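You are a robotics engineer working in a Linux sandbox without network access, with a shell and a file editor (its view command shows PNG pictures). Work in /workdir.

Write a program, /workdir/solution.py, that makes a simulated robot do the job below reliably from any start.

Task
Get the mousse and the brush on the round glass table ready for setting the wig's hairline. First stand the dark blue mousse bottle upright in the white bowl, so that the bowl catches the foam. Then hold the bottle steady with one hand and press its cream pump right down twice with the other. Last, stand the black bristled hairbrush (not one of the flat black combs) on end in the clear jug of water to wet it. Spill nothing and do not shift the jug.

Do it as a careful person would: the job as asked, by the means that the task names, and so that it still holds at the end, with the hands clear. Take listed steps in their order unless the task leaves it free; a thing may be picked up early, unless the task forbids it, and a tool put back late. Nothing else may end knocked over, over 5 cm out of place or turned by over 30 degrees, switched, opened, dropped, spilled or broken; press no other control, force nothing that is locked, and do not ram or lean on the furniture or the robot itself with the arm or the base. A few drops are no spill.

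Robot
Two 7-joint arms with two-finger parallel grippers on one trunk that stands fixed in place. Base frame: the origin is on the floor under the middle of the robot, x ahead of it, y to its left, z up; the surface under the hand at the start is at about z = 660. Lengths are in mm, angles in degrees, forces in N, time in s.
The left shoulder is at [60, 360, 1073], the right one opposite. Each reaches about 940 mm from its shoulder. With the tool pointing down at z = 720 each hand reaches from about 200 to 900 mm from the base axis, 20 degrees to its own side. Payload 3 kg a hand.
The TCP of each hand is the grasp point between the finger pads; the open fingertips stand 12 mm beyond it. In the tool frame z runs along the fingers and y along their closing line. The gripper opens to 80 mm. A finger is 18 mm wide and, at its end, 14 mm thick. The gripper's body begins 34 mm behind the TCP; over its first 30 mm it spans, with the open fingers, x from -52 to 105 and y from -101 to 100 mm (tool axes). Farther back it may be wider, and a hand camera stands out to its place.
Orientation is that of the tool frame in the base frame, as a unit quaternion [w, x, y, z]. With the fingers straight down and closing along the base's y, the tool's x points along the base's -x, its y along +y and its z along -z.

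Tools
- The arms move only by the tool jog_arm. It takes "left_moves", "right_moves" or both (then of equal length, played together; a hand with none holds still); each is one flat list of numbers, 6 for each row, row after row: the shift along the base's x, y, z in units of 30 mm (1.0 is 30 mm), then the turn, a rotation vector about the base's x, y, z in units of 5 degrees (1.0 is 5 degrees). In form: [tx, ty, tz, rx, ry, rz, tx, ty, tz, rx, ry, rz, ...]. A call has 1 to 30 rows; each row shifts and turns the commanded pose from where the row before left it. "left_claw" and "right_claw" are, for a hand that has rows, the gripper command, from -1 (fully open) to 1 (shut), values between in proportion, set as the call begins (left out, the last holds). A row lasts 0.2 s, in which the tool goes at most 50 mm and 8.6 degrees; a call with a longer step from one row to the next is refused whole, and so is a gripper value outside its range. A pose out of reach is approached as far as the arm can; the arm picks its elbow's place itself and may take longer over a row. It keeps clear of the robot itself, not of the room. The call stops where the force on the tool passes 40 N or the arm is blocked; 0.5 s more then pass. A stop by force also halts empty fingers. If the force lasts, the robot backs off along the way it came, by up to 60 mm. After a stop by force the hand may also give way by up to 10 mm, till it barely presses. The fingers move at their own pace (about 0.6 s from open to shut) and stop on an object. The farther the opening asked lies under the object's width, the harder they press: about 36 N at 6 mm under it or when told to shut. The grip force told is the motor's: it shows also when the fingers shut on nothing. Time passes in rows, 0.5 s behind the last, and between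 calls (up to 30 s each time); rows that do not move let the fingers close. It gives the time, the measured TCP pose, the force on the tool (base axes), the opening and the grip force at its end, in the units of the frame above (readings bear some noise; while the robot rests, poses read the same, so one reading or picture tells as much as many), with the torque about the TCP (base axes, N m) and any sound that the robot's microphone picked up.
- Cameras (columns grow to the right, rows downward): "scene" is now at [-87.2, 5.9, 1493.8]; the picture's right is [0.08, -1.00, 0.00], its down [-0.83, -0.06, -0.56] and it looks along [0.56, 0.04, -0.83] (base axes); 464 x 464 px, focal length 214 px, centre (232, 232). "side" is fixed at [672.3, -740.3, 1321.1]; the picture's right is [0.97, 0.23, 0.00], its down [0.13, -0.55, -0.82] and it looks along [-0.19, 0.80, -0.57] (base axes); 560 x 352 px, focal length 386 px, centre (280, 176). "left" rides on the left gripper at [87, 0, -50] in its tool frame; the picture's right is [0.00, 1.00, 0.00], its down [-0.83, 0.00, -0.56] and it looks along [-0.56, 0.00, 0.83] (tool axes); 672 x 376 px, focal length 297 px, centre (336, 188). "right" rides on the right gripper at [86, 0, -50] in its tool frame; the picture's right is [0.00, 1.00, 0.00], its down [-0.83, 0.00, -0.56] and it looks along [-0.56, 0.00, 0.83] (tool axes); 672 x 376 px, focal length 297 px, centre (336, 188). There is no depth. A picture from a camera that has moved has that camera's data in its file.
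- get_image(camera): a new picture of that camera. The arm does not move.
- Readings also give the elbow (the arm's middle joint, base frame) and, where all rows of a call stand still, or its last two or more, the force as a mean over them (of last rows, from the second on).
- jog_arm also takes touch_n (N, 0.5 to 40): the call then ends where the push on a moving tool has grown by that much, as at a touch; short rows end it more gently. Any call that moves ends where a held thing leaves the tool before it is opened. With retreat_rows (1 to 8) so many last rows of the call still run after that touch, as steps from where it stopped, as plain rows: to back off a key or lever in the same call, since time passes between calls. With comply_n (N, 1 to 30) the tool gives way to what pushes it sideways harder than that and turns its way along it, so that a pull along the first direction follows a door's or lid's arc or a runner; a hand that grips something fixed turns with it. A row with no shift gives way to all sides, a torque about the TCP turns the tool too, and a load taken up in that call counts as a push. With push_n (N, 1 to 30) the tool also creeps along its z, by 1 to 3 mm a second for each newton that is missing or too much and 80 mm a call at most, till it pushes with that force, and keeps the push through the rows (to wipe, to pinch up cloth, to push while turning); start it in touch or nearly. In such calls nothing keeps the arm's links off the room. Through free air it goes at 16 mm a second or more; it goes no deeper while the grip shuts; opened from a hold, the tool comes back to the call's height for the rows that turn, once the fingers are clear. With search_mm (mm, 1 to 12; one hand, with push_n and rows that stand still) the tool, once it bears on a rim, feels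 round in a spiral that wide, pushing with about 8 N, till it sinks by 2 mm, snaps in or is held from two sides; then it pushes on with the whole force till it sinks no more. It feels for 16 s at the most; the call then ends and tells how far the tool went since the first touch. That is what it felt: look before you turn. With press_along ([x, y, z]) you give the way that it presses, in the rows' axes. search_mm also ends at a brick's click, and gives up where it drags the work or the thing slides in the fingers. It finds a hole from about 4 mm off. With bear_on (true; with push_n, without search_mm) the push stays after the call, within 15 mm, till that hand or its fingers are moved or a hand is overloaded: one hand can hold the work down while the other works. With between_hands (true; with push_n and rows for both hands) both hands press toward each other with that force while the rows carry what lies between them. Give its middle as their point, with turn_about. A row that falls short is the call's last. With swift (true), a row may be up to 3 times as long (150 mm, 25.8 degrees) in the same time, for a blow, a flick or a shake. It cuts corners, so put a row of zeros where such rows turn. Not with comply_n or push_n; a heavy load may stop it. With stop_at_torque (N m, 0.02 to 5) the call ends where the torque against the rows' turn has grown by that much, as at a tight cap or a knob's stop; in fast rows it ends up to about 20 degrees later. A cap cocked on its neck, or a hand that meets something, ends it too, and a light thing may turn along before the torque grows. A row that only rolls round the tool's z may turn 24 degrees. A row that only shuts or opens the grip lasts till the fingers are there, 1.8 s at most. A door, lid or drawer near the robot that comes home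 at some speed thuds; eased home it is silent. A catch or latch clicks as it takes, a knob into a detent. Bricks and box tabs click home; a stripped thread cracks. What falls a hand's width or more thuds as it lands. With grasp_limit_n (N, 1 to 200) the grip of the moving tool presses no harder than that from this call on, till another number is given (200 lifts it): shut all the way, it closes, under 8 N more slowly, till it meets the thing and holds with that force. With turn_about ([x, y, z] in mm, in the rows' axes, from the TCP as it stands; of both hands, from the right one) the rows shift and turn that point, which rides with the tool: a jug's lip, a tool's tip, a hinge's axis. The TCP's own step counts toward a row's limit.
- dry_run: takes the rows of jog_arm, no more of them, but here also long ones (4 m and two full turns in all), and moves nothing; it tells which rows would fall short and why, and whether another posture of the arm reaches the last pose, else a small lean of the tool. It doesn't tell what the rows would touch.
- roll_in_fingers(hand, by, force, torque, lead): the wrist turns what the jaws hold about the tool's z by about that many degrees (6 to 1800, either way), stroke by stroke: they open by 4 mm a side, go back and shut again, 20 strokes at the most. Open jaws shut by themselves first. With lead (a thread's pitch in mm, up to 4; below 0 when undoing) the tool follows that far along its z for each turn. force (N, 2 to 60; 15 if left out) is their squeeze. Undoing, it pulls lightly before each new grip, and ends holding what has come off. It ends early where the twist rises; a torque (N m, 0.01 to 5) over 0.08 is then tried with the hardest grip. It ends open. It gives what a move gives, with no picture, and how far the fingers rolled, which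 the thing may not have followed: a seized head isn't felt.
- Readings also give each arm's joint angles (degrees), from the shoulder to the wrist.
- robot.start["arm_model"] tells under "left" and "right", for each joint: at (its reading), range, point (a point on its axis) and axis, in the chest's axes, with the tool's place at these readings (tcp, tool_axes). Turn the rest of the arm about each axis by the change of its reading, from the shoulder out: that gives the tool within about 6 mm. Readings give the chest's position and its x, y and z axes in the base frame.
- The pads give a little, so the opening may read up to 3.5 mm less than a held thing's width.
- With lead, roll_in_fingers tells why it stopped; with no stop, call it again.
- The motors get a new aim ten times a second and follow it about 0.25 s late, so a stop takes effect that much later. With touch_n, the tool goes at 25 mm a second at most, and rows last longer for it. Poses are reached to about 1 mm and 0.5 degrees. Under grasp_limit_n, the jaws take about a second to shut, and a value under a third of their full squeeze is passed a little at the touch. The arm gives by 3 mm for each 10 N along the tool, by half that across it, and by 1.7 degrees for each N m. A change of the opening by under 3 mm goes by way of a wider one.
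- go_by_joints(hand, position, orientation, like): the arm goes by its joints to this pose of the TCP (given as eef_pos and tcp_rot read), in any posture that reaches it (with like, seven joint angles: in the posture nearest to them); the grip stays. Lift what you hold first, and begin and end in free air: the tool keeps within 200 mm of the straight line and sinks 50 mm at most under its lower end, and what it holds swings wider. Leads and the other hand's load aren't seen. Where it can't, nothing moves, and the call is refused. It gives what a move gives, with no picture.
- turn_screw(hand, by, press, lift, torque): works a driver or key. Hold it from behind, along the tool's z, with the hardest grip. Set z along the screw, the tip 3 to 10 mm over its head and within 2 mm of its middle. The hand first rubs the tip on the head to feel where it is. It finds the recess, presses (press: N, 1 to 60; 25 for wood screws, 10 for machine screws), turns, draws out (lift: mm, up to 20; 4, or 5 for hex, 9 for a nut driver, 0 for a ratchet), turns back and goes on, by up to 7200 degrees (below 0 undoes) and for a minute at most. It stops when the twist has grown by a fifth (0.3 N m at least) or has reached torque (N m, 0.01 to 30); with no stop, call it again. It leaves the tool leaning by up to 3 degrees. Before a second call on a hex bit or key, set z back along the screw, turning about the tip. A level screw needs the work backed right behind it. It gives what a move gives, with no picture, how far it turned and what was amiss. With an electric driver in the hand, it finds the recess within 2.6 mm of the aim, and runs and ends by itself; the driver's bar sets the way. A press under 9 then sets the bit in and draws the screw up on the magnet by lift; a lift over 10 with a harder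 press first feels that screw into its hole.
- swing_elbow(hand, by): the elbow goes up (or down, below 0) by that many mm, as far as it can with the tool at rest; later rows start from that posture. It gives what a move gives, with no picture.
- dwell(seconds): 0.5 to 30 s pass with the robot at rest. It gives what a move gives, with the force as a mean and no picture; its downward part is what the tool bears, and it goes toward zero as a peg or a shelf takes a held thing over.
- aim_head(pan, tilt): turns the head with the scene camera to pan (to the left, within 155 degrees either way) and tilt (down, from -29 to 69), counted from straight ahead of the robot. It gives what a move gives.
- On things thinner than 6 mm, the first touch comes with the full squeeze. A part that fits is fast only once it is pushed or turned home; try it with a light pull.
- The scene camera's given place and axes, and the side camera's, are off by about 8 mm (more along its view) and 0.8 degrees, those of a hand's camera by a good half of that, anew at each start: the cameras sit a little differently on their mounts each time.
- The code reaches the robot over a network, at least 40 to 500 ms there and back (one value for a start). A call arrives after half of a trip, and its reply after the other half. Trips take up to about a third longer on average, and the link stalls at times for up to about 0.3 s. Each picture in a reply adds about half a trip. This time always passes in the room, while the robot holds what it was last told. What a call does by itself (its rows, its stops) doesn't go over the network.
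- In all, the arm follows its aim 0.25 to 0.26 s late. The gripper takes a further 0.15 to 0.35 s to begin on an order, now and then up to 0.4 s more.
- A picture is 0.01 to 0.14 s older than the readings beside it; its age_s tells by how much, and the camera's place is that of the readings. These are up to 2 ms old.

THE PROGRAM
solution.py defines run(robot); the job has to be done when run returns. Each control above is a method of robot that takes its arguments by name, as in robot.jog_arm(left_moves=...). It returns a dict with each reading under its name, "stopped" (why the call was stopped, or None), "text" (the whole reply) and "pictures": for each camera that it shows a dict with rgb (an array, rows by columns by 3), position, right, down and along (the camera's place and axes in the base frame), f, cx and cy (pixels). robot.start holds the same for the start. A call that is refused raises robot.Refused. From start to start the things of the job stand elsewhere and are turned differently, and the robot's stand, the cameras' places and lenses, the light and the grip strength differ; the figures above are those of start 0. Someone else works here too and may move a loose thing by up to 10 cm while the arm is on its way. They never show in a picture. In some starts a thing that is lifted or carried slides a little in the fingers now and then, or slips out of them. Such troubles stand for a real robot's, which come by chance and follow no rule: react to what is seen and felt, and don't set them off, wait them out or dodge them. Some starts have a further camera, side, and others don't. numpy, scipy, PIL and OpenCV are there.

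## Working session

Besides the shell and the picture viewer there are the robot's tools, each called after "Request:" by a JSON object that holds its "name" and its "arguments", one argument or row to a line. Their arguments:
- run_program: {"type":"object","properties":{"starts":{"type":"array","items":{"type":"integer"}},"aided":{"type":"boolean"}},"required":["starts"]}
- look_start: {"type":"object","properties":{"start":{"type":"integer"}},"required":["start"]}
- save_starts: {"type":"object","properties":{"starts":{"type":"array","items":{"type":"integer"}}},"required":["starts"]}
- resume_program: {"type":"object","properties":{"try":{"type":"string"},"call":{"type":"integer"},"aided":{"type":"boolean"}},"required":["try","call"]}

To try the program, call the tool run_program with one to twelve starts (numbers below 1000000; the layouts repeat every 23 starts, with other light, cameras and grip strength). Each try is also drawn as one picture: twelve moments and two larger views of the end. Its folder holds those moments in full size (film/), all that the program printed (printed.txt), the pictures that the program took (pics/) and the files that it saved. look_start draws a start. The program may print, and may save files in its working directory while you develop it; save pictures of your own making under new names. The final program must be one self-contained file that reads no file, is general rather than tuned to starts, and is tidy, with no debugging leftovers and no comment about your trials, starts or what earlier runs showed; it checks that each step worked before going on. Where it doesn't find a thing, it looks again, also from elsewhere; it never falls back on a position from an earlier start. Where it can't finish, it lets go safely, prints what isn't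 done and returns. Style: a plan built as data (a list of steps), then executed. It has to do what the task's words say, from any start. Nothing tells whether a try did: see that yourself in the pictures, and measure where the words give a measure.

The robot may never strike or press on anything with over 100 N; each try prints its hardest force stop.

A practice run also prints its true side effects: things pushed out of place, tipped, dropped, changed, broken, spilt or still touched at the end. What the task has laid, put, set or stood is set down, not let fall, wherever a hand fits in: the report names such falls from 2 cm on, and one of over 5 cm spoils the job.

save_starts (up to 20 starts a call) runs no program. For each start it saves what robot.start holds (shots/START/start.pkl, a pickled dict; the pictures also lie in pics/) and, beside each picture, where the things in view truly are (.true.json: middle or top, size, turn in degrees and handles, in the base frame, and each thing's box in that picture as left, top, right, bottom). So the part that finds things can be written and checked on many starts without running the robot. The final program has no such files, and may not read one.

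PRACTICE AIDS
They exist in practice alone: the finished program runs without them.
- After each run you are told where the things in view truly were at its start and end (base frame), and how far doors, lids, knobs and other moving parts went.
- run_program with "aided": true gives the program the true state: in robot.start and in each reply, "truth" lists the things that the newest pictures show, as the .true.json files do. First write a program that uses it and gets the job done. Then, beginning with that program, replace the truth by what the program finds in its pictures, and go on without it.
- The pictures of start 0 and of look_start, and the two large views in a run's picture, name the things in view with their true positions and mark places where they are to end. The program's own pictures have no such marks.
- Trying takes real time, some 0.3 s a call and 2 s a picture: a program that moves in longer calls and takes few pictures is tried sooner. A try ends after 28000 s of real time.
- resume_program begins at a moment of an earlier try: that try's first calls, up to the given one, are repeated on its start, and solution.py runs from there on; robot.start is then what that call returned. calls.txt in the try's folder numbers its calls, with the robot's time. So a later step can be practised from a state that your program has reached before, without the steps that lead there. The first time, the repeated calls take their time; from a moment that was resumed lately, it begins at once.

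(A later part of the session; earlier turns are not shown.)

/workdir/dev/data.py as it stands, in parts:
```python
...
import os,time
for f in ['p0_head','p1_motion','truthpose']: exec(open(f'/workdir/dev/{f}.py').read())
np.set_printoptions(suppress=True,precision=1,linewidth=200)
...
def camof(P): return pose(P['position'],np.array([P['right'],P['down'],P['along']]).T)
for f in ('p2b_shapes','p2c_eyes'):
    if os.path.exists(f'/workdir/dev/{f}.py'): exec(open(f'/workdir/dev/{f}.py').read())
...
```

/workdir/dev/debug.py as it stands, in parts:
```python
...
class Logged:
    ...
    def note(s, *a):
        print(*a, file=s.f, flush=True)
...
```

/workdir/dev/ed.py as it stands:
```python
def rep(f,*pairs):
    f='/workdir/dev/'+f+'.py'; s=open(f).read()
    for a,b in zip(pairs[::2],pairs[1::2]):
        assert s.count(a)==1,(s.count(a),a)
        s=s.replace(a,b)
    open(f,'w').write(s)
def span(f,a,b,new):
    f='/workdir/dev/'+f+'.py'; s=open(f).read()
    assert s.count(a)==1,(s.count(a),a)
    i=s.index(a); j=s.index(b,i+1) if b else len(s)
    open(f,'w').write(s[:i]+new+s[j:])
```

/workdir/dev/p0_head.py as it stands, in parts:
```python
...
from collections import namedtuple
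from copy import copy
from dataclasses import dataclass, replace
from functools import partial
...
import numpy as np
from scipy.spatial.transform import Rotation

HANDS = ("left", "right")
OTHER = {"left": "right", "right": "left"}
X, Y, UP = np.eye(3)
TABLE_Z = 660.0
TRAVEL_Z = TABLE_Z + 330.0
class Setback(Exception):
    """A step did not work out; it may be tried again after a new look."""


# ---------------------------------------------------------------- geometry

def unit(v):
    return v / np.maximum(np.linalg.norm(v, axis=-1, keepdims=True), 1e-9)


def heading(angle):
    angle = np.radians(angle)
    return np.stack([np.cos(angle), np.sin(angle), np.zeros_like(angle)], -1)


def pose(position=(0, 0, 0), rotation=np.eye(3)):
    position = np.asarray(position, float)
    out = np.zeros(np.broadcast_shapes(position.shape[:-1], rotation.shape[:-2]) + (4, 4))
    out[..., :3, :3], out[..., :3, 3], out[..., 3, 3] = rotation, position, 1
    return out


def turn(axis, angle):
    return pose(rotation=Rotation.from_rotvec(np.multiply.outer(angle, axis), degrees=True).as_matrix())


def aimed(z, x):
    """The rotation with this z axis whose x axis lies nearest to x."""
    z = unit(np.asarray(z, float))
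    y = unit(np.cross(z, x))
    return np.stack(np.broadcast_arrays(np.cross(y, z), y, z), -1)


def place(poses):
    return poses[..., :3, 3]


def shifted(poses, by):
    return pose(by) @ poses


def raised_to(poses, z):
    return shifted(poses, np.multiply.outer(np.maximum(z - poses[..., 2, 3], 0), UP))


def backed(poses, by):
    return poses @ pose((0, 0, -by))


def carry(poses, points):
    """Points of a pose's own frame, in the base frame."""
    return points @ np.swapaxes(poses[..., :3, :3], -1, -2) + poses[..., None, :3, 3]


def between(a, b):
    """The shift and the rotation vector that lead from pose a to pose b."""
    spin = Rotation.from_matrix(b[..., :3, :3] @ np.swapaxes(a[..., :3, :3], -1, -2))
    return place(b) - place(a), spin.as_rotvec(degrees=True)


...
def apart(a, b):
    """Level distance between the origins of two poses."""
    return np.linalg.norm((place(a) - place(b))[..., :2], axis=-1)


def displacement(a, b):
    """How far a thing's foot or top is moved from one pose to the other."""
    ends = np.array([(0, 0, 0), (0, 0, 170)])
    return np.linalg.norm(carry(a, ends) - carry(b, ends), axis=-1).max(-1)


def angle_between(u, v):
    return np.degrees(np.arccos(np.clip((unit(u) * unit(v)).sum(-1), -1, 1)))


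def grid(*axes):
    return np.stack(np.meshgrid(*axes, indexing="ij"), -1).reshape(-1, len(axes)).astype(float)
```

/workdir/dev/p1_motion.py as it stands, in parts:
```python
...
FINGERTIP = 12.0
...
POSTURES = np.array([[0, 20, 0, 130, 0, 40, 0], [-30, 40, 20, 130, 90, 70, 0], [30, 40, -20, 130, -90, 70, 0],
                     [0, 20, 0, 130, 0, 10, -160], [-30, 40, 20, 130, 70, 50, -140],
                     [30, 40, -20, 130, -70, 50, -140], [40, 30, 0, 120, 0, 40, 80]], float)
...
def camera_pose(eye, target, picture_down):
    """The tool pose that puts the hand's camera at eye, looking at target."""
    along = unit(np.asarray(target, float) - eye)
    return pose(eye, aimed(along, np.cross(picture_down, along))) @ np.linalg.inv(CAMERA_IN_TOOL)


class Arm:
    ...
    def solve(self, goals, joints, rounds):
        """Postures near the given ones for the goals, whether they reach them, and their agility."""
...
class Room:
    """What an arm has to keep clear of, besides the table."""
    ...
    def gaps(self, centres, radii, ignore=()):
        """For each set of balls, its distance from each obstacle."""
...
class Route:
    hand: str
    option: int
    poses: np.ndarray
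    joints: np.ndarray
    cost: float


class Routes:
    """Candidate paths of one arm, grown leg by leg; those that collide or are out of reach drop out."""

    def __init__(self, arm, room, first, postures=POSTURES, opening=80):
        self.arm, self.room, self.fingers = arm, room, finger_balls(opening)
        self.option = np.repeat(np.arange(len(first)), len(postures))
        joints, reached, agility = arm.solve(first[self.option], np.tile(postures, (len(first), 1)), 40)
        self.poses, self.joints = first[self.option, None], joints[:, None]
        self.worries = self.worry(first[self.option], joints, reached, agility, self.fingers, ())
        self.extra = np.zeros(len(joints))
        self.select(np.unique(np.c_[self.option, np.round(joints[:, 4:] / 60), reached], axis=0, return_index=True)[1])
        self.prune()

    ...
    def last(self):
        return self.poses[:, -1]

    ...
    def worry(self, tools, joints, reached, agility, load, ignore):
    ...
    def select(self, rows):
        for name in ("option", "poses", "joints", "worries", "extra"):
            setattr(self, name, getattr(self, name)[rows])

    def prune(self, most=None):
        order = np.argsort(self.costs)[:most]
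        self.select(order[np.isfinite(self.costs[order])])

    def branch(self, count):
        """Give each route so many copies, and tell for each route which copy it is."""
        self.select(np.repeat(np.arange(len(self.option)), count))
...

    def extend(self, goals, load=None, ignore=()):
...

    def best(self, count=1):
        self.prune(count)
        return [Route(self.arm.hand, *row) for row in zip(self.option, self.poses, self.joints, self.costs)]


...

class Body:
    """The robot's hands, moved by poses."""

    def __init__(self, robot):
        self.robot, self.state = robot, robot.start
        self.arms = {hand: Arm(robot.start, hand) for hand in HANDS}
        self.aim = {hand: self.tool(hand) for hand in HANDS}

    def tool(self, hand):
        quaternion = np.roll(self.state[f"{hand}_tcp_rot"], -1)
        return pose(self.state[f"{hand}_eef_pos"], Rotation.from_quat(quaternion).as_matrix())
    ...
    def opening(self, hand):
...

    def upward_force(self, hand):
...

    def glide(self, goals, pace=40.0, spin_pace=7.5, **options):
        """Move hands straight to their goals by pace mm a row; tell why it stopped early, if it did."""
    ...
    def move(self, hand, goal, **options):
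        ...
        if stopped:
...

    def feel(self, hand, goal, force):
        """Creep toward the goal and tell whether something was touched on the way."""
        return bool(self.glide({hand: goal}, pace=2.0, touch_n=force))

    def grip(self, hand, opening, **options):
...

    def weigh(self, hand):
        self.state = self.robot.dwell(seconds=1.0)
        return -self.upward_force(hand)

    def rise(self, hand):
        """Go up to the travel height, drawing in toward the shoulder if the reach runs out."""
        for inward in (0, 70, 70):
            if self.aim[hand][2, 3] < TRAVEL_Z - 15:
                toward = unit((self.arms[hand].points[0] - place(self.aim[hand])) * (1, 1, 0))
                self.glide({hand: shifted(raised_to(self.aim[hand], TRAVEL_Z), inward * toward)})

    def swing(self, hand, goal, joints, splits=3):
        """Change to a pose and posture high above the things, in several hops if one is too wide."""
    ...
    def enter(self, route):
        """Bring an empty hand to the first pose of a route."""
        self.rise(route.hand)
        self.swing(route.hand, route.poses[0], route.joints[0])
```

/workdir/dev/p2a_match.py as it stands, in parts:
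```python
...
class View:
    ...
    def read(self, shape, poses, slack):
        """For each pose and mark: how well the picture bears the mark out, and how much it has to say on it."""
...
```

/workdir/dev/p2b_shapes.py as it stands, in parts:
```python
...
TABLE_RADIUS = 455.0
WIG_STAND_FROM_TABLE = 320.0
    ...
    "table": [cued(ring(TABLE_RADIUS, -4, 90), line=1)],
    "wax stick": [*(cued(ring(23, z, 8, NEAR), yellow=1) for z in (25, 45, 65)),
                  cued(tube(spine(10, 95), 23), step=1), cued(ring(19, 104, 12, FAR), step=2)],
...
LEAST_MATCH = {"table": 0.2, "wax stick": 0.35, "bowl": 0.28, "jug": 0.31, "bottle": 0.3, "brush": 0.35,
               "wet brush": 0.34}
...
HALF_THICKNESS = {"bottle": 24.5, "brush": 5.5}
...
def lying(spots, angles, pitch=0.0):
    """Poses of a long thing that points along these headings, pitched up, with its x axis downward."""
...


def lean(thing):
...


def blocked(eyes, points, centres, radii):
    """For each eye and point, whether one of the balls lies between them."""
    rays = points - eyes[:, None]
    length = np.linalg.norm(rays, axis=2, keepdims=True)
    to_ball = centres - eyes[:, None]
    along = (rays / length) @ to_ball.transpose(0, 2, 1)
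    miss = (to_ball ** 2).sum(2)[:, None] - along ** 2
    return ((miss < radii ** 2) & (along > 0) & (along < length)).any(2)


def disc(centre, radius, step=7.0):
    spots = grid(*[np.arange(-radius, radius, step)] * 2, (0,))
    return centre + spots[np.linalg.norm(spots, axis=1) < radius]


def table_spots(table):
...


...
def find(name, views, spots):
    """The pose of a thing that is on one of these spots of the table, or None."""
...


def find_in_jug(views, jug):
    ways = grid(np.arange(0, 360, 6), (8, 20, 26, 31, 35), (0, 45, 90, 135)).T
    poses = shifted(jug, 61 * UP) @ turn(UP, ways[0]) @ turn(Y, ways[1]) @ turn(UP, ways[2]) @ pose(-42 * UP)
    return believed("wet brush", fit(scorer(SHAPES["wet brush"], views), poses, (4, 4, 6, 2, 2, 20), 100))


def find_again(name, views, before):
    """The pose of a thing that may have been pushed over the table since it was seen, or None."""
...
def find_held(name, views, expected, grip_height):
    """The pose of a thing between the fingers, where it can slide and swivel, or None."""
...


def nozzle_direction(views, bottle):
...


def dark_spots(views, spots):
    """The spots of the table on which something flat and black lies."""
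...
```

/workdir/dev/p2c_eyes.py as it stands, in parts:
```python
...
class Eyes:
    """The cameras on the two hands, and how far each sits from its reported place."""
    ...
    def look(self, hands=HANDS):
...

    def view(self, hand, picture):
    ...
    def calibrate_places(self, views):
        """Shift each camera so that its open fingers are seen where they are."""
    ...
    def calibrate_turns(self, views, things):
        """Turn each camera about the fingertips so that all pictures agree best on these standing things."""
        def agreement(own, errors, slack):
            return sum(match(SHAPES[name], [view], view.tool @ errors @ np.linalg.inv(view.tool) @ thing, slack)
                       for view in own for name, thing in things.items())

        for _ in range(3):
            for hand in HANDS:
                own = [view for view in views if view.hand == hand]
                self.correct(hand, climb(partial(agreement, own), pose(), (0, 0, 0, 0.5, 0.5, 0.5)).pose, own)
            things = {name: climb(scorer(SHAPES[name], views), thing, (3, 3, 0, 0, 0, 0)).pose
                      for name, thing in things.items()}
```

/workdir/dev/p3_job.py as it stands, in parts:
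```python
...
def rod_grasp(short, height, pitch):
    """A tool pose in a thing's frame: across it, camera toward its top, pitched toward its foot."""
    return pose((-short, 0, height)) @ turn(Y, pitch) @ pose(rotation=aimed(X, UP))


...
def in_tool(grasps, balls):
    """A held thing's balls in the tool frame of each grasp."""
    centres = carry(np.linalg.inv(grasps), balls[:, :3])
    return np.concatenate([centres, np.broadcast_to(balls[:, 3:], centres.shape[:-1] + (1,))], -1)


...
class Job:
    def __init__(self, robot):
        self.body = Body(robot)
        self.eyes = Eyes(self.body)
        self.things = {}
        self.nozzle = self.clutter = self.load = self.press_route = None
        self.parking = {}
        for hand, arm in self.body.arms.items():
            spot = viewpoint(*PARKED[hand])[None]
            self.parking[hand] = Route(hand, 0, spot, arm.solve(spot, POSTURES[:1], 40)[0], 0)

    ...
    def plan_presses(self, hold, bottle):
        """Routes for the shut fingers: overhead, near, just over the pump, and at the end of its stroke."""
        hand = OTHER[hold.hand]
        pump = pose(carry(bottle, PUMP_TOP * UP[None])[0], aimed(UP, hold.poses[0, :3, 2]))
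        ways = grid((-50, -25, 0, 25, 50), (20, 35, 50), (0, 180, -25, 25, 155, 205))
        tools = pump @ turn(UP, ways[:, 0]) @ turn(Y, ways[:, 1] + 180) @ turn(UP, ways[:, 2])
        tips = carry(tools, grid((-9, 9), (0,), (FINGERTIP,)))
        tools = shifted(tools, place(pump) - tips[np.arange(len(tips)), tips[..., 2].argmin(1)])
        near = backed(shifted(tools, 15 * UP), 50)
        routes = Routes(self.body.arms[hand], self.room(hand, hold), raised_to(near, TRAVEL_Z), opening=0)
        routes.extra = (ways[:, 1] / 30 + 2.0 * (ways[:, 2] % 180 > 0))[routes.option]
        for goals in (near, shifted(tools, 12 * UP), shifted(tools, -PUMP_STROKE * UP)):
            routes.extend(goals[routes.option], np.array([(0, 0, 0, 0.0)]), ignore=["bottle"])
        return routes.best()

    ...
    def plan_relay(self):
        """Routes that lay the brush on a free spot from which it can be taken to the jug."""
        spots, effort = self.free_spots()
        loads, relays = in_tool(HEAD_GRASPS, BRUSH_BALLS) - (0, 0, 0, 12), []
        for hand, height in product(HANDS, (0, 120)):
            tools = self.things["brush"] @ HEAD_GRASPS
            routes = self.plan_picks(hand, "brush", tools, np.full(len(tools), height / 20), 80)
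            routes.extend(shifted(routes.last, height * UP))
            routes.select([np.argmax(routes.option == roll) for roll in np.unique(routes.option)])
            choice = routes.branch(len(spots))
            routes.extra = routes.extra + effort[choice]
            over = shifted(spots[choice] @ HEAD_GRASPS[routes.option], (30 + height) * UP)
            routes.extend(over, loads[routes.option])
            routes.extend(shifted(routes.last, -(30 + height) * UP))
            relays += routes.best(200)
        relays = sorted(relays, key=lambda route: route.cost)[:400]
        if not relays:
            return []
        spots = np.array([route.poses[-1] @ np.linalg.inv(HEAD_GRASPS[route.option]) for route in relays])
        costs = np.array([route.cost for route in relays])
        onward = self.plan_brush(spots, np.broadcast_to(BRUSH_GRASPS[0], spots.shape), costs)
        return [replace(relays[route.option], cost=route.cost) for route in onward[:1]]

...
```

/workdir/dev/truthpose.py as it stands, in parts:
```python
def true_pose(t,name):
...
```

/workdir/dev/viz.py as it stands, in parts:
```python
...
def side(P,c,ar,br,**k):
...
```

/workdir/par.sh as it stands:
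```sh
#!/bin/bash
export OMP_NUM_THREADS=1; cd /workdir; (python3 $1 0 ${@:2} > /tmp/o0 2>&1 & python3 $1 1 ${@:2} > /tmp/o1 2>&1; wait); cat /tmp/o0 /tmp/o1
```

View /workdir/v/m.png

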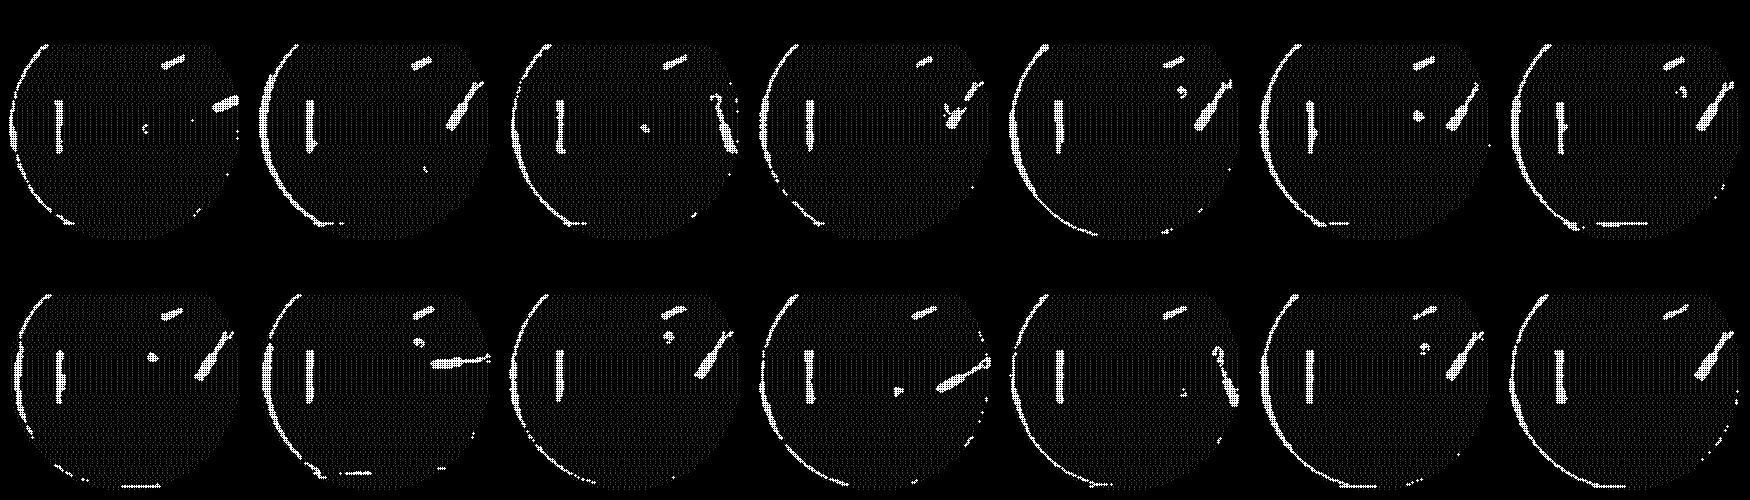

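```bash
cd /workdir/dev && cp p3_job.py /tmp/p3_old.py && cat > p3a_plan.py <<'E'
# ---------------------------------------------------------------- planning the moves

POSTS = {"bottle": (27, 180), "bowl": (67, 57), "jug": (68, 116), "wax stick": (25, 106)}  # radius, height
PUMP_TOP, PUMP_STROKE = 173.0, 13.0
BOWL_FLOOR, JUG_FLOOR = 4.0, 5.0
BALLS = {"bottle": np.array([(0, 0, z, 27) for z in (22, 60, 100, 150)], float),
         "brush": np.array([(-8, 0, z, 22) for z in (15, 45, 75, 105, 150, 190, 232)], float)}
EASY_COST = 9.0

# The poses of a route that moves a thing, in their order.
OVERHEAD, READY, GRASP, LIFTED, RAISED, OVER, DOWN = range(7)


def rod_grasp(short, height, pitch):
    """A tool pose in a thing's frame: across it, camera toward its top, pitched toward its foot."""
    return pose((-short, 0, height)) @ turn(Y, pitch) @ pose(rotation=aimed(X, UP))


BOTTLE_GRASP = rod_grasp(2, 103, 12)
HANDLE_GRASPS = np.array([rod_grasp(9, height, 6) for height in (185, 170)])
RELAY_WAYS = grid((85, 45, 150, 180), (0, -25, 25), (0, 180))
RELAY_GRASPS = np.array([rod_grasp(9, height, pitch) @ turn(UP, roll) for height, pitch, roll in RELAY_WAYS])
RELAY_COSTS = np.abs(RELAY_WAYS - (85, 0, 0)) @ (1 / 40, 1 / 15, 0)


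def in_tool(grasps, balls):
    """A held thing's balls in the tool frame of each grasp."""
    centres = carry(np.linalg.inv(grasps), balls[:, :3])
    return np.concatenate([centres, np.broadcast_to(balls[:, 3:], centres.shape[:-1] + (1,))], -1)


def blocked(eyes, points, centres, radii):
    """For each eye and point, whether one of the balls lies between them."""
    rays = points - eyes[:, None]
    length = np.linalg.norm(rays, axis=2, keepdims=True)
    to_ball = centres - eyes[:, None]
    along = (rays / length) @ to_ball.transpose(0, 2, 1)
    miss = (to_ball ** 2).sum(2)[:, None] - along ** 2
    return ((miss < radii ** 2) & (along > 0) & (along < length)).any(2)


@dataclass
class Planner:
    """Finds routes among the things as they were last surveyed. Lists of routes have the cheapest first."""
    body: Body
    things: dict
    nozzle: np.ndarray
    clutter: np.ndarray

    def room(self, hand, other_joints=None):
        """The obstacles for one arm, with the other where it is or anywhere along these postures."""
        joints = self.body.joints(OTHER[hand])[None] if other_joints is None else other_joints
        centres, radii = self.body.arms[OTHER[hand]].balls(np.r_[joints, (joints[1:] + joints[:-1]) / 2])
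        posts = {name: (place(self.things[name]), radius, TABLE_Z + height)
                 for name, (radius, height) in POSTS.items() if name in self.things}
        posts.update({side: (arm.points[0], 80, arm.points[0, 2]) for side, arm in self.body.arms.items()})
        return Room(posts, self.things["table"][0, 3] + WIG_STAND_FROM_TABLE,
                    (centres.reshape(-1, 3), np.tile(radii, len(centres))))

    def picks(self, hand, name, tools, costs, opening=80):
        """Routes as far as LIFTED."""
        routes = Routes(self.body.arms[hand], self.room(hand), raised_to(backed(tools, 70), TRAVEL_Z), opening)
        routes.extra = costs[routes.option]
        routes.prune(200)
        for goals in (backed(tools, 70), tools, shifted(tools, 30 * UP)):
            routes.extend(goals[routes.option], ignore=[name])
        return routes

    def transfers(self, name, vessel, starts, grasps, costs, in_vessel, opening=80):
        """Routes that stand a thing in a vessel and leave the hand a way out."""
        goals = pose(place(self.things[vessel])) @ turn(UP, np.arange(0, 360, 15)) @ in_vessel
        hover, loads, found = POSTS[vessel][1] + 20, in_tool(grasps, BALLS[name]), []
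        leaned_on = [other for other, (radius, _) in POSTS.items() if other in self.things and lean(starts[0]) > 10
                     and apart(starts[0] @ pose(BALLS[name][:, :3]), self.things[other]).min() < radius + 30]
        for hand in HANDS:
            routes = self.picks(hand, name, starts @ grasps, costs, opening)
            routes.prune(60)
            ways = grid((0, 70), (-75, 0, 75))
            extra_height, swivel = ways[routes.branch(len(ways))].T
            routes.extra = routes.extra + extra_height / 30 + np.abs(swivel) / 100
            upright = pose(rotation=aimed(UP, np.cross(starts[:, :3, 1], UP))) @ grasps
            upright = pose(rotation=aimed(UP, heading(swivel))) @ upright[routes.option]
            upright[:, :2, 3] = routes.last[:, :2, 3]
            upright[:, 2, 3] += TABLE_Z + hover + extra_height
            routes.extend(upright, loads[routes.option], ignore=[name, *leaned_on])
            routes.prune(30)
            over = shifted(goals[routes.branch(len(goals))], hover * UP) @ grasps[routes.option]
            over = raised_to(over, routes.last[:, 2, 3])
            swept = angle_between(routes.last[:, :3, 1], over[:, :3, 1])
            routes.extra = routes.extra + np.where(swept < 165, swept / 120, np.inf)
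            routes.extend(over, loads[routes.option], ignore=[name, vessel])
            inside = routes.last.copy()
            inside[:, 2, 3] = (goals[0] @ grasps[routes.option])[:, 2, 3]
            routes.extend(inside, ignore=[name])
            routes.extend(backed(routes.last, 70), ignore=[name])
            routes.extend(raised_to(routes.last, TRAVEL_Z), ignore=[name])
            found += routes.best(30, grasps)
        return by_cost(found)

    def bottle_routes(self, hold_only=False):
        """Routes to stand the bottle in the bowl, or only to hold it, that let the other hand reach the pump."""
        starts = self.things["bottle"] @ turn(UP, np.arange(0, 360, 15))
        grasps = np.broadcast_to(BOTTLE_GRASP, starts.shape)
        foam_on_hand = np.interp(angle_between(starts[:, :3, 0], self.nozzle), (35, 70, 120, 160), (0, 6, 6, 2.5))
        costs = np.where(np.abs(starts[:, 2, 1]) < 0.14, foam_on_hand, np.inf)
        if hold_only:
            routes = [route for hand in HANDS for route in self.picks(hand, "bottle", starts @ grasps, costs).best(30, grasps)]
        else:
            routes = self.transfers("bottle", "bowl", starts, grasps, costs, pose(BOWL_FLOOR * UP))
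        hold, press_costs = GRASP if hold_only else DOWN, {}
        for route in routes:
            key = (route.hand, *np.round(route.poses[hold, :2, 2], 2))
            if key not in press_costs:
                presses = self.presses(OTHER[route.hand], route.poses[hold] @ route.seat, route.joints[hold][None])
                press_costs[key] = presses[0].cost if presses else np.inf
            route.cost += press_costs[key]
        return by_cost(routes)

    def presses(self, hand, bottle, holder_joints=None):
        """Routes for the shut fingers: overhead, near, just over the pump, and at the end of its stroke."""
        pump = pose(place(bottle @ pose(PUMP_TOP * UP)), aimed(UP, bottle[:3, 0]))
        ways = grid((-50, -25, 0, 25, 50), (20, 35, 50), (0, 180, -25, 25, 155, 205))
        tools = pump @ turn(UP, ways[:, 0]) @ turn(Y, ways[:, 1] + 180) @ turn(UP, ways[:, 2])
        tips = carry(tools, grid((-9, 9), (0,), (FINGERTIP,)))
        tools = shifted(tools, place(pump) - tips[np.arange(len(tips)), tips[..., 2].argmin(1)])
        near = backed(shifted(tools, 15 * UP), 50)
        routes = Routes(self.body.arms[hand], self.room(hand, holder_joints), raised_to(near, TRAVEL_Z), opening=0)
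        routes.extra = (ways[:, 1] / 30 + 2.0 * (ways[:, 2] % 180 > 0))[routes.option]
        for goals in (near, shifted(tools, 12 * UP), shifted(tools, -PUMP_STROKE * UP)):
            routes.extend(goals[routes.option], np.zeros((1, 4)), ignore=["bottle"])
        return routes.best()

    def brush_transfers(self, starts, grasps, costs):
        """The brush goes in leaning away from the hand; one that lay bristles down needs room on that side."""
        bristles_up = abs(lean(self.things["brush"]) - 90) < 1.5
        in_jug = pose((2 if bristles_up else -8, 0, JUG_FLOOR)) @ turn(Y, 10)
        return self.transfers("brush", "jug", starts, grasps, costs, in_jug, opening=50)

    def brush_routes(self):
        starts = np.broadcast_to(self.things["brush"], HANDLE_GRASPS.shape)
        return self.brush_transfers(starts, HANDLE_GRASPS, np.arange(len(starts)))

    def free_spots(self):
        """Poses in which the brush could lie well on the table and clear of the rest, and the effort to get there."""
        brush, table, balls = self.things["brush"], self.things["table"], BALLS["brush"]
        cells = grid(np.arange(-300, 301, 50), np.arange(-300, 301, 50), (HALF_THICKNESS["brush"],), np.arange(0, 360, 30))
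        spots = lying(place(table) + cells[:, :3], cells[:, 3]) @ pose(-128 * UP)
        outline, own = carry(spots, balls[:, :3]), carry(np.linalg.inv(brush), self.clutter)
        others = self.clutter[(np.abs(own[:, 1]) > 40) | (np.abs(own[:, 2] - 128) > 145)]
        spots = spots[(self.room("left").gaps(outline, balls[:, 3]).min(1) > 35)
                      & (np.linalg.norm(outline - place(table), axis=2).max(1) < TABLE_RADIUS - 70)
                      & (KDTree(others).query(outline)[0].min(1) > 50)]
        shift, spin = between(brush @ RELAY_GRASPS[0], spots @ RELAY_GRASPS[0])
        effort = np.linalg.norm(shift, axis=1) / 150 + np.linalg.norm(spin, axis=1) / 180
        order = np.argsort(effort)[:300]
        return spots[order], effort[order]

    def relays(self):
        """Routes that lay the brush on a free spot from which it can be taken to the jug."""
        spots, effort = self.free_spots()
        loads, relays = in_tool(RELAY_GRASPS, BALLS["brush"]) - (0, 0, 0, 12), []
        for hand, height in product(HANDS, (0, 120)):
            routes = self.picks(hand, "brush", self.things["brush"] @ RELAY_GRASPS, RELAY_COSTS + height / 20)
            routes.extend(shifted(routes.last, height * UP))
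            routes.select(np.unique(routes.option, return_index=True)[1])
            routes.prune(4)
            choice = routes.branch(len(spots))
            routes.extra = routes.extra + effort[choice]
            routes.extend(shifted(spots[choice] @ RELAY_GRASPS[routes.option], (30 + height) * UP), loads[routes.option])
            routes.extend(shifted(routes.last, -(30 + height) * UP))
            relays += routes.best(200, RELAY_GRASPS)
        relays = by_cost(relays)[:400]
        if not relays:
            return []
        spots = np.array([route.poses[DOWN] @ route.seat for route in relays])
        onward = self.brush_transfers(spots, np.broadcast_to(HANDLE_GRASPS[0], spots.shape),
                                      np.array([route.cost for route in relays]))
        return [replace(relays[route.option], cost=route.cost) for route in onward]

    def lookouts(self, route, vessel, shun):
        """Routes to where the idle hand's camera sees the vessel and what is brought to it, away from shunned places."""
        hand, target = OTHER[route.hand], place(self.things[vessel]) + (POSTS[vessel][1] + 20) * UP
        ways = grid(np.arange(0, 360, 15), (30, 42, 55), (320, 420, 540), (-1, 1))
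        rise = np.radians(ways[:, 1:2])
        eyes = target + ways[:, 2:3] * (heading(ways[:, 0]) * np.cos(rise) + UP * np.sin(rise))
        tools = camera_pose(eyes, target, ways[:, 3:] * UP)
        sights = np.r_[target + 55 * heading(np.arange(0, 360, 60)) - 30 * UP, [target + 50 * UP]]
        carrier = [self.body.balls(route.hand, joints) for joints in route.joints[[OVER, DOWN]]]
        others = np.array([(*self.things[name][:2, 3], TABLE_Z + z, radius) for name, (radius, top) in POSTS.items()
                           if name in self.things and name != vessel for z in range(25, top, 40)])
        hidden = sum(blocked(eyes, sights, *balls).mean(1) for balls in carrier + [(others[:, :3], others[:, 3])])
        frontal = np.abs(heading(ways[:, 0]) @ route.poses[OVER, :3, 2] - 0.25)
        costs = 8 * hidden + 3 * frontal ** 2 + ways[:, 2] / 70 + np.abs(ways[:, 1] - 42) / 20
        costs += 5 * sum(apart(tools, tried) < 150 for tried in shun) + np.where(eyes[:, 0] < 230, np.inf, 0)
        routes = Routes(self.body.arms[hand], self.room(hand, route.joints), raised_to(tools, TRAVEL_Z))
        routes.extra = costs[routes.option] + np.abs(routes.joints[:, 0] - self.body.joints(hand)).max(1) / 100
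        routes.prune(150)
        routes.extend(tools[routes.option])
        return routes.best()


E
cat > p3b_job.py <<'E'
# ---------------------------------------------------------------- doing the job

# Where each hand's camera is and what it looks at.
PARKED = {"left": ((400, 540, 1100), (580, 160, 700)), "right": ((400, -480, 1100), (580, -60, 700))}
SURVEYS = [[{"left": ((380, 200, 1090), (430, 150, 660)), "right": ((380, -130, 1090), (430, -80, 660))},
            {"left": ((570, 260, 1080), (720, 230, 660)), "right": ((570, -120, 1080), (700, -60, 660))}, PARKED],
           [{"left": ((620, 380, 1080), (700, 300, 660)), "right": ((620, 40, 1080), (760, 100, 660))},
            {"left": ((470, 60, 1120), (520, 80, 660)), "right": ((470, -280, 1120), (520, -200, 660))}, PARKED]]
WORKSPACE = disc(np.array((560, 0, TABLE_Z)), 420, 10)
NEEDED = ("table", "bottle", "bowl", "brush", "jug")
PUMP_STOP_FORCE = 19.0


def viewpoint(eye, target):
    return camera_pose(np.array(eye, float), target, X)


def grip_sizes(name, seat):
    """The opening that clears a thing where it is grasped, and the least and most width of a firm hold."""
    if name == "bottle":
        return 80, 43, 53
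    return (80, 24, 52) if np.linalg.inv(seat)[2, 3] < 120 else (55, 9, 28)


@dataclass
class Load:
    """A held thing, its pose in the tool frame, and the poses by which it came from the table."""
    name: str
    hand: str
    seat: np.ndarray
    trail: list


class Job:
    def __init__(self, robot):
        self.body = Body(robot, {hand: viewpoint(*PARKED[hand]) for hand in HANDS})
        self.eyes = Eyes(self.body)
        self.things, self.poor_lookouts = {}, []
        self.planner = self.load = self.press_route = None
        self.presses = 0
        self.brush_relaid = self.brush_carried = self.brush_in_jug = False

    # Looking

    def survey(self):
        """Find the things on the table, from further viewpoints if one is missing."""
        self.body.park()
        views = []
        for stops in SURVEYS:
            for stop in stops:
                self.body.glide({hand: viewpoint(*stop[hand]) for hand in HANDS})
                views += self.eyes.look()
            if not self.planner:
                self.eyes.calibrate_places(views)
                self.eyes.calibrate_turns(views, find_standing_things(views))
            self.things = find_standing_things(views)
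            self.find_brush(views)
            if all(name in self.things for name in (*NEEDED, *POSTS)):
                break
        missing = [name for name in NEEDED if name not in self.things]
        if missing:
            raise Impasse(f"the {' and the '.join(missing)} cannot be seen")
        self.planner = Planner(self.body, self.things, nozzle_direction(views, self.things["bottle"]),
                               dark_spots(views, table_spots(self.things["table"])))

    def find_brush(self, views):
        if "jug" in self.things:
            brush = find_in_jug(views, self.things["jug"]) if self.brush_carried else None
            self.brush_in_jug = brush is not None and apart(brush, self.things["jug"]) < 40
            if not self.brush_in_jug:
                brush = find("brush", views, table_spots(self.things["table"]))
            if brush is not None:
                self.things["brush"] = pose(place(brush), aimed(brush[:3, 2], -UP))

    def sight_grasp(self, name, route, hands):
        """The route's grasp, set right by a new look at the thing."""
        before = self.things[name]
        now = find_again(name, self.eyes.look(hands), before)
        if now is None or displacement(now, before) > 20:
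            raise Setback(f"the {name} is not where it was")
        return now @ np.linalg.inv(before) @ route.poses[GRASP]

    def sight_load(self, views):
        """Measure how the load now sits in the fingers; tell whether it was seen."""
        load, tool = self.load, self.body.tool(self.load.hand)
        seen = find_held(load.name, views, tool @ load.seat, np.linalg.inv(load.seat)[2, 3])
        if seen is not None:
            load.seat = np.linalg.inv(tool) @ seen
        return seen is not None

    def load_pose(self):
        return self.body.tool(self.load.hand) @ self.load.seat

    def bottle_in_bowl(self):
        return (all(name in self.things for name in ("bottle", "bowl")) and lean(self.things["bottle"]) < 8
                and apart(self.things["bottle"], self.things["bowl"]) < 22)

    # Handling

    def approach(self, name, route, distances):
        """Close in on a thing in stages, looking again at each; give the grasp as last seen."""
        self.body.move(route.hand, raised_to(route.poses[READY], TABLE_Z + 260))
        grasp = self.sight_grasp(name, route, HANDS)
        for distance in distances:
            self.body.move(route.hand, backed(grasp, distance), pace=10 + distance / 4)
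            grasp = self.sight_grasp(name, route, HANDS)
        return grasp

    def take(self, name, route):
        self.body.grip(route.hand, 0)
        self.load = Load(name, route.hand, route.seat, [self.body.aim[route.hand] @ route.seat])
        self.check_hold()

    def take_bottle(self, route):
        self.body.move(route.hand, self.approach("bottle", route, (70, 45, 15)), pace=10.0)
        self.take("bottle", route)

    def take_brush(self, route):
        """Straddle the brush, feel for the table, and close the fingers just above it."""
        hand, grasp = route.hand, self.approach("brush", route, (80, 35))
        self.body.grip(hand, grip_sizes("brush", route.seat)[0])
        self.body.move(hand, shifted(grasp, 32 * UP))
        self.body.feel(hand, shifted(grasp, -9 * UP))
        if self.body.tool(hand)[2, 3] > grasp[2, 3] + 7:
            raise Setback("a finger has landed on something beside the brush")
        self.body.move(hand, shifted(self.body.aim[hand], 1.5 * UP))
        if apart(self.sight_grasp("brush", route, HANDS), grasp) > 10:
            raise Setback("the brush is not between the fingers")
        self.take("brush", route)

    def check_hold(self):
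        _, narrowest, widest = grip_sizes(self.load.name, self.load.seat)
        if not narrowest < self.body.opening(self.load.hand) < widest:
            raise Setback(f"the {self.load.name} is not firmly in the fingers")

    def bring(self, goal, pace=30.0):
        """Move the load to a pose."""
        self.body.move(self.load.hand, goal @ np.linalg.inv(self.load.seat), pace=pace, spin_pace=6.0)
        self.load.trail.append(goal)
        self.check_hold()

    def lift(self):
        self.bring(shifted(self.load.trail[0], 30 * UP), pace=10.0)

    def lower(self, goal, pace):
        """Move the load gently toward a pose; tell whether it touched down."""
        touched = self.body.feel(self.load.hand, goal @ np.linalg.inv(self.load.seat), pace)
        self.check_hold()
        return touched

    def sight_vessel(self, vessel):
        """Look at the load over the vessel; give the shift that splits the difference with the survey."""
        views, before = self.eyes.look(), self.things[vessel]
        now = find_again(vessel, [view for view in views if view.hand != self.load.hand], before)
        if now is None or apart(now, before) > 18 or not self.sight_load(views):
            self.poor_lookouts.append(self.body.tool(OTHER[self.load.hand]))
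            raise Setback(f"the {self.load.name} and the {vessel} are not seen where they should be")
        return (place(now) - place(before)) / 2

    def carry_into(self, vessel, route):
        """Carry the load over the vessel, line it up by sight, and lower it till it stands on the floor."""
        self.lift()
        self.bring(route.poses[RAISED] @ route.seat)
        self.sight_load(self.eyes.look())
        self.bring(route.poses[OVER] @ route.seat)
        for _ in range(2):
            goal = shifted(route.poses[DOWN] @ route.seat, self.sight_vessel(vessel))
            self.bring(shifted(goal, (POSTS[vessel][1] + 8) * UP), pace=15.0)
        if not (self.lower(shifted(goal, 15 * UP), 5.0) or self.lower(shifted(goal, -14 * UP), 2.0)):
            raise Setback(f"the {vessel}'s floor was not felt")
        if self.load_pose()[2, 3] > goal[2, 3] + 10:
            self.sight_load(self.eyes.look())
        if self.load_pose()[2, 3] > goal[2, 3] + 12:
            raise Setback(f"the {self.load.name} has caught above the {vessel}'s floor")
        self.load.trail.clear()

    def let_go(self):
        """Withdraw from the pump, set anything in the air back where it came from, and free the hands."""
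        if self.press_route:
            route, self.press_route = self.press_route, None
            self.body.glide({route.hand: route.poses[READY]})
            with suppress(Setback):
                self.body.enter(self.body.parking[route.hand])
        if self.load:
            load, self.load = self.load, None
            for thing in reversed([shifted(start, -8 * UP) for start in load.trail[:1]] + load.trail[1:]):
                goal = thing @ np.linalg.inv(load.seat)
                if self.body.opening(load.hand) < 4:
                    break
                if goal[2, 3] > self.body.aim[load.hand][2, 3] - 5:
                    self.body.glide({load.hand: goal}, pace=25.0)
                elif self.body.feel(load.hand, goal, 4.0):
                    break
            self.body.grip(load.hand, max(grip_sizes(load.name, load.seat)[0], self.body.opening(load.hand) + 30))
            self.body.glide({load.hand: backed(self.body.aim[load.hand], 70)}, pace=15.0)

    def take_posts(self, route, vessel):
        self.body.enter(route)
        for lookout in self.planner.lookouts(route, vessel, self.poor_lookouts):
            self.poor_lookouts.append(lookout.poses[-1])
            self.body.enter(lookout)
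            self.body.move(lookout.hand, self.poor_lookouts.pop())

    # Steps

    def stand_bottle(self):
        route = first(self.planner.bottle_routes(), "bring the bottle to the bowl")
        had_fallen = lean(self.things["bottle"]) > 20
        self.take_posts(route, "bowl")
        self.take_bottle(route)
        self.carry_into("bowl", route)
        self.body.grip(route.hand, 70)
        seen = self.sight_load(self.eyes.look())
        self.things["bottle"] = self.load_pose()
        if had_fallen or not seen or not self.bottle_in_bowl():
            self.let_go()

    def steady_bottle(self):
        """Hold the standing bottle, and bring the other hand's shut fingers near its pump."""
        if self.load:
            neck = place(self.load_pose() @ pose(140 * UP))
            standing = pose((*neck[:2], TABLE_Z + BOWL_FLOOR), aimed(UP, self.body.aim[self.load.hand][:3, 2]))
            self.load.seat = np.linalg.inv(BOTTLE_GRASP)
            self.body.move(self.load.hand, standing @ BOTTLE_GRASP, pace=5.0, spin_pace=2.0)
            self.body.grip(self.load.hand, 0)
        else:
            route = first(self.planner.bottle_routes(hold_only=True), "hold the bottle")
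            self.body.enter(route)
            self.take_bottle(route)
            self.load.trail.clear()
        self.check_hold()
        route = first(self.planner.presses(OTHER[self.load.hand], self.load_pose()), "reach the pump")
        self.body.enter(route)
        self.body.grip(route.hand, 0)
        self.body.move(route.hand, route.poses[READY])
        self.press_route = route

    def press_pump(self):
        """Push till the pump has gone its stroke and the force rises at its stop, then let it come up."""
        hand, (over, down) = self.press_route.hand, self.press_route.poses[-2:]
        self.check_hold()
        self.body.move(hand, over, pace=12.0)
        for depth in np.arange(-2, 18, 1.9):
            if self.body.glide({hand: shifted(down, -depth * UP)}, pace=2.0) or self.body.upward_force(hand) > PUMP_STOP_FORCE:
                break
        right_down = self.body.upward_force(hand) > PUMP_STOP_FORCE and abs(self.body.tool(hand)[2, 3] - down[2, 3]) < 4.5
        self.presses += right_down
        self.body.move(hand, over, pace=5.0)
        if not right_down:
            raise Setback("the pump's stop was not felt")

    def relay_brush(self, route):
        self.body.enter(route)
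        self.take_brush(route)
        self.lift()
        down = route.poses[DOWN] @ route.seat
        for goal in (*route.poses[[RAISED, OVER]] @ route.seat, shifted(down, 28 * UP)):
            self.bring(goal)
        if not self.lower(shifted(down, -12 * UP), 3.0):
            raise Setback("the table was not felt under the brush")
        self.load.trail.clear()

    def stand_brush(self):
        """Take the brush to the jug, or first to a free spot if it lies where its handle is hard to take."""
        routes = self.planner.brush_routes()
        relays = [] if routes and (routes[0].cost < EASY_COST or self.brush_relaid) else self.planner.relays()
        self.brush_relaid = False
        if relays:
            self.relay_brush(relays[0])
            self.brush_relaid = True
        else:
            route = first(routes, "bring the brush to the jug")
            self.take_posts(route, "jug")
            self.take_brush(route)
            self.brush_carried = True
            self.carry_into("jug", route)
        self.let_go()


Step = namedtuple("Step", "aim act is_done")
PLAN = [
    Step("stand the mousse bottle in the bowl", Job.stand_bottle, Job.bottle_in_bowl),
    Step("hold the bottle steady", Job.steady_bottle, lambda job: job.press_route or job.presses >= 2),
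    Step("press the pump right down", Job.press_pump, lambda job: job.presses >= 1),
    Step("press the pump right down again", Job.press_pump, lambda job: job.presses >= 2),
    Step("let go of the bottle", Job.let_go, lambda job: not job.load),
    Step("stand the brush in the jug", Job.stand_brush, lambda job: job.brush_in_jug),
]
MOST_ROUNDS, MOST_IMPASSES = 24, 3


def run(robot):
    """Do the first step that is not yet done, surveying the table anew whenever the hands are free."""
    job, impasses = Job(robot), 0
    for _ in range(MOST_ROUNDS):
        try:
            if not job.load:
                job.survey()
            to_do = [step for step in PLAN if not step.is_done(job)]
            if not to_do:
                print("Done.")
                return
            to_do[0].act(job)
        except (Setback, robot.Refused) as setback:
            print(f"Setback: {str(setback).split(';')[0]}")
            job.let_go()
            impasses += isinstance(setback, Impasse)
            if impasses == MOST_IMPASSES:
                break
    with suppress(Setback):
        job.body.park()
    print("Not done:", "; ".join(step.aim for step in PLAN if not step.is_done(job)))
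E
python3 - <<'E'
from ed import *
rep('p0_head','from copy import copy\n','from contextlib import suppress\nfrom copy import copy\n','from scipy.spatial.transform','from scipy.spatial import KDTree\nfrom scipy.spatial.transform',
'''after a new look."""
''','''after a new look."""


class Impasse(Setback):
    """A thing cannot be found or reached."""
''')
span('p2b_shapes','def blocked','def disc','')
rep('p2b_shapes','def find_in_jug','''def find_standing_things(views):
    """The poses of the table and of the tall things that are seen on it."""
    table = find("table", views, disc(np.array((560, 0, TABLE_Z)), 420, 10))
    if table is None:
        return {}
    found = {name: find(name, views, table_spots(table)) for name in ("wax stick", "bottle", "bowl", "jug")}
    return {name: thing for name, thing in {"table": table, **found}.items() if thing is not None}


def find_in_jug''')
rep('p3b_job','WORKSPACE = disc(np.array((560, 0, TABLE_Z)), 420, 10)\n','')
rep('p2c_eyes','        for _ in range(3):\n','        for _ in range(3 if len(things) > 2 else 0):\n')
rep('p1_motion','''    cost: float
''','''    cost: float
    seat: np.ndarray = None  # the pose of the thing to be held, in the tool frame
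''','first, postures=POSTURES, opening=80):','tools, opening=80):',
'''        self.option = np.repeat(np.arange(len(first)), len(postures))
        joints, reached, agility = arm.solve(first[self.option], np.tile(postures, (len(first), 1)), 40)
        self.poses, self.joints = first[self.option, None], joints[:, None]
        self.worries = self.worry(first[self.option],''','''        self.option = np.repeat(np.arange(len(tools)), len(POSTURES))
        joints, reached, agility = arm.solve(tools[self.option], np.tile(POSTURES, (len(tools), 1)), 40)
        self.poses, self.joints = tools[self.option, None], joints[:, None]
        self.worries = self.worry(tools[self.option],''')
span('p1_motion','    def best(self','class Body','''    def best(self, count=1, grasps=None):
        self.prune(count)
        seats = [] if grasps is None else [np.linalg.inv(grasps[self.option])]
        return [Route(self.arm.hand, *row) for row in zip(self.option, self.poses, self.joints, self.costs, *seats)]


def by_cost(routes):
    return sorted((route for route in routes if np.isfinite(route.cost)), key=lambda route: route.cost)


def first(routes, purpose):
    if not routes:
        raise Impasse(f"there is no clear way to {purpose}")
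    return routes[0]


''')
rep('p1_motion','def __init__(self, robot):','def __init__(self, robot, rests):','''        self.aim = {hand: self.tool(hand) for hand in HANDS}
''','''        self.aim = {hand: self.tool(hand) for hand in HANDS}
        self.parking = {hand: Route(hand, 0, rest[None], self.arms[hand].solve(rest[None], POSTURES[:1], 40)[0], 0)
                        for hand, rest in rests.items()}
''','def feel(self, hand, goal, force):','def feel(self, hand, goal, pace=2.0):','pace=2.0, touch_n=force))','pace=pace, spin_pace=3.0, touch_n=2.7))')
span('p1_motion','    def weigh','    def rise','')
span('p1_motion','        self.swing(route.hand, route.poses[0], route.joints[0])',None,'''        self.swing(route.hand, route.poses[0], route.joints[0])

    def park(self):
        """Bring the empty hands, open, to their own sides; hands that are in each other's way edge apart first."""
        for hand in HANDS:
            self.rise(hand)
        waiting = sorted(HANDS, key=lambda hand: apart(self.aim[hand], self.parking[hand].poses[0]))
        for _ in range(8):
            hand = waiting.pop(0)
            try:
                self.enter(self.parking[hand])
                self.grip(hand, 80)
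            except Setback:
                homeward = unit(place(self.parking[hand].poses[0]) - place(self.aim[hand]))
                self.glide({hand: shifted(self.aim[hand], 80 * homeward)}, pace=20.0)
                waiting.append(hand)
            if not waiting:
                return
        raise Impasse("the arms cannot be drawn back")


''')
E
for f in p2a_match p2b_shapes p2c_eyes; do python3 - $f <<'E'
import sys; f=sys.argv[1]+'.py'; s=open(f).read().rstrip('\n')+'\n\n\n'; open(f,'w').write(s)
E
done
cat > dbg2.py <<'E'


import inspect
def _tag(skip=2):
    return '-'.join([f.function for f in inspect.stack(0)[skip:skip+6] if f.function not in ('look','run','_run','<listcomp>','w','_look')][:3][::-1])
_el = Eyes.look
def _look(s, hands=HANDS):
    LOG.tag = _tag(); return _el(s, hands)
Eyes.look = _look
_bel = believed
def believed(name, found, leniency=1.0):
    T = true_pose(LOG.truth, name.replace('wet ', ''))
    LOG.note('  SEE', inspect.stack(0)[1].function, name, f'{found.score:.2f}', 'OK' if found.score > leniency * LEAST_MATCH[name] else 'NO', place(found.pose), f'lean {lean(found.pose):.0f}', '' if T is None else f'err {displacement(T, found.pose):.0f}')
    return _bel(name, found, leniency)
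def _wrap(c, n):
    f = getattr(c, n)
    def w(*a, **k):
        t = time.process_time(); r = f(*a, **k)
        LOG.note('  PLAN', n, f'{r[0].hand} opt {r[0].option} cost {r[0].cost:.1f}' if r else 'none', f'{time.process_time()-t:.1f}s'); return r
    setattr(c, n, w)
for _n in ('bottle_routes', 'brush_routes', 'relays', 'lookouts'): _wrap(Planner, _n)
_print = print
def print(*a, **k):
    if 'file' in k: return _print(*a, **k)
    LOG.note('PRINT', *a); _print(' '.join(map(str, a))[:100])
E
cat > ../mk.sh <<'E'
#!/bin/sh
cd /workdir/dev; P="p0_head.py p1_motion.py p2a_match.py p2b_shapes.py p2c_eyes.py p3a_plan.py p3b_job.py"
cat $P > /workdir/dev/all.py
if [ "$1" = final ]; then cat $P > ../solution.py; else cat $P truthpose.py debug.py dbg2.py $1 > ../solution.py; fi
E
chmod +x ../mk.sh; ../mk.sh; cd ..
cat > dev/offl.py <<'E'
import sys,pickle,json,glob,time
for f in ['all','truthpose']: exec(open(f'/workdir/dev/{f}.py').read())
np.set_printoptions(suppress=True,precision=1,linewidth=200)
class R: pass
def mk(s):
    r=R(); r.start=pickle.load(open(f'/workdir/shots/{s}/start.pkl','rb')); th={}
    for k in (s,s+23):
      for f in glob.glob(f'/workdir/shots/{k}/pics/*.true.json'):
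        for t in json.load(open(f))['things']: th[t['name']]=t
    if 'yellow hair wax stick' not in th: th['yellow hair wax stick']={'centre':np.array(th['wide-tooth comb']['centre'])+[187,-620,0]}
    j=Job(r); things={n:true_pose(th,n) for n in ("table", "wax stick", "bottle", "bowl", "brush", "jug")}
    w=np.array(th['yellow hair wax stick']['centre'])*[1,1,0]-[727,-177,0]
    for h in HANDS: r.start[h+'_joint angles']=j.body.parking[h].joints[0]
    return Planner(j.body,things,heading(th['foam mousse bottle']['yaw']-90),np.r_[np.linspace([435,443,663],[645,443,663],12),np.linspace([780,30,662],[870,-160,662],12)]+w)
H=lambda T:int(np.degrees(np.arctan2(T[1,2],T[0,2])))
D=lambda rs:f'{rs[0].hand[0]}{rs[0].option} c{rs[0].cost:.1f}' if rs else '-'
E
cat > /tmp/t.py <<'E'
exec(open('/workdir/dev/offl.py').read())
for s in range(int(sys.argv[1]),23,2):
    p=mk(s); t=time.time(); rs=p.bottle_routes(); o=f'{s}: {D(rs)} noz{angle_between(rs[0].poses[2][:3,2],p.nozzle):.0f}'
    p.nozzle=(rs[0].poses[6]@np.linalg.inv(rs[0].poses[2]))[:3,:3]@p.nozzle
    p.things['bottle']=shifted(p.things['bowl'],4*UP)
    print(o,'hold',D(p.bottle_routes(True)),'direct',D(p.brush_routes()),'relay',D(p.relays()),round(time.time()-t),flush=True)
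E
./par.sh /tmp/t.py
```

```text
0: l18 c16.1 noz158 hold l16 c15.3 direct l0 c7.3 relay r13 c5.3 24
2: r11 c18.9 noz140 hold l18 c16.9 direct - relay l1 c5.5 17
4: l1 c14.3 noz36 hold l1 c13.6 direct - relay l7 c9.3 25
6: l2 c22.2 noz16 hold l13 c13.6 direct l0 c28.7 relay l1 c4.2 18
8: l2 c20.8 noz41 hold r8 c13.2 direct - relay r6 c7.7 21
10: r5 c18.6 noz159 hold l17 c13.2 direct - relay l1 c5.7 18
12: l0 c13.4 noz14 hold l22 c12.7 direct - relay r1 c12.8 23
14: r23 c18.8 noz17 hold r8 c15.7 direct - relay r6 c7.2 19
16: l21 c19.8 noz53 hold r8 c15.3 direct r0 c6.2 relay r23 c11.0 20
18: l23 c14.8 noz31 hold r6 c12.2 direct - relay r6 c8.1 26
20: r7 c13.7 noz24 hold r6 c13.0 direct - relay l1 c5.7 21
22: r4 c19.0 noz151 hold l16 c13.6 direct - relay l1 c6.9 19
1: r4 c18.3 noz161 hold l16 c13.0 direct - relay l1 c5.8 22
3: r7 c14.9 noz36 hold r6 c14.1 direct - relay r1 c3.6 19
5: r4 c13.8 noz41 hold r7 c12.0 direct - relay r6 c11.0 23
7: l2 c22.8 noz52 hold l16 c12.8 direct r0 c3.0 relay r0 c3.3 20
9: r9 c16.2 noz32 hold l11 c13.3 direct - relay r1 c3.5 19
11: r4 c15.1 noz41 hold r7 c13.0 direct - relay l1 c8.3 25
13: l16 c15.2 noz160 hold r5 c13.0 direct - relay r6 c6.3 24
15: r7 c13.0 noz27 hold r6 c12.2 direct - relay l1 c2.8 19
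17: l20 c13.3 noz35 hold l16 c12.1 direct l0 c2.5 relay l0 c2.7 26
19: r6 c17.9 noz162 hold l17 c13.4 direct - relay l1 c5.7 20
21: r5 c13.1 noz22 hold r7 c12.0 direct - relay l1 c10.8 20
```

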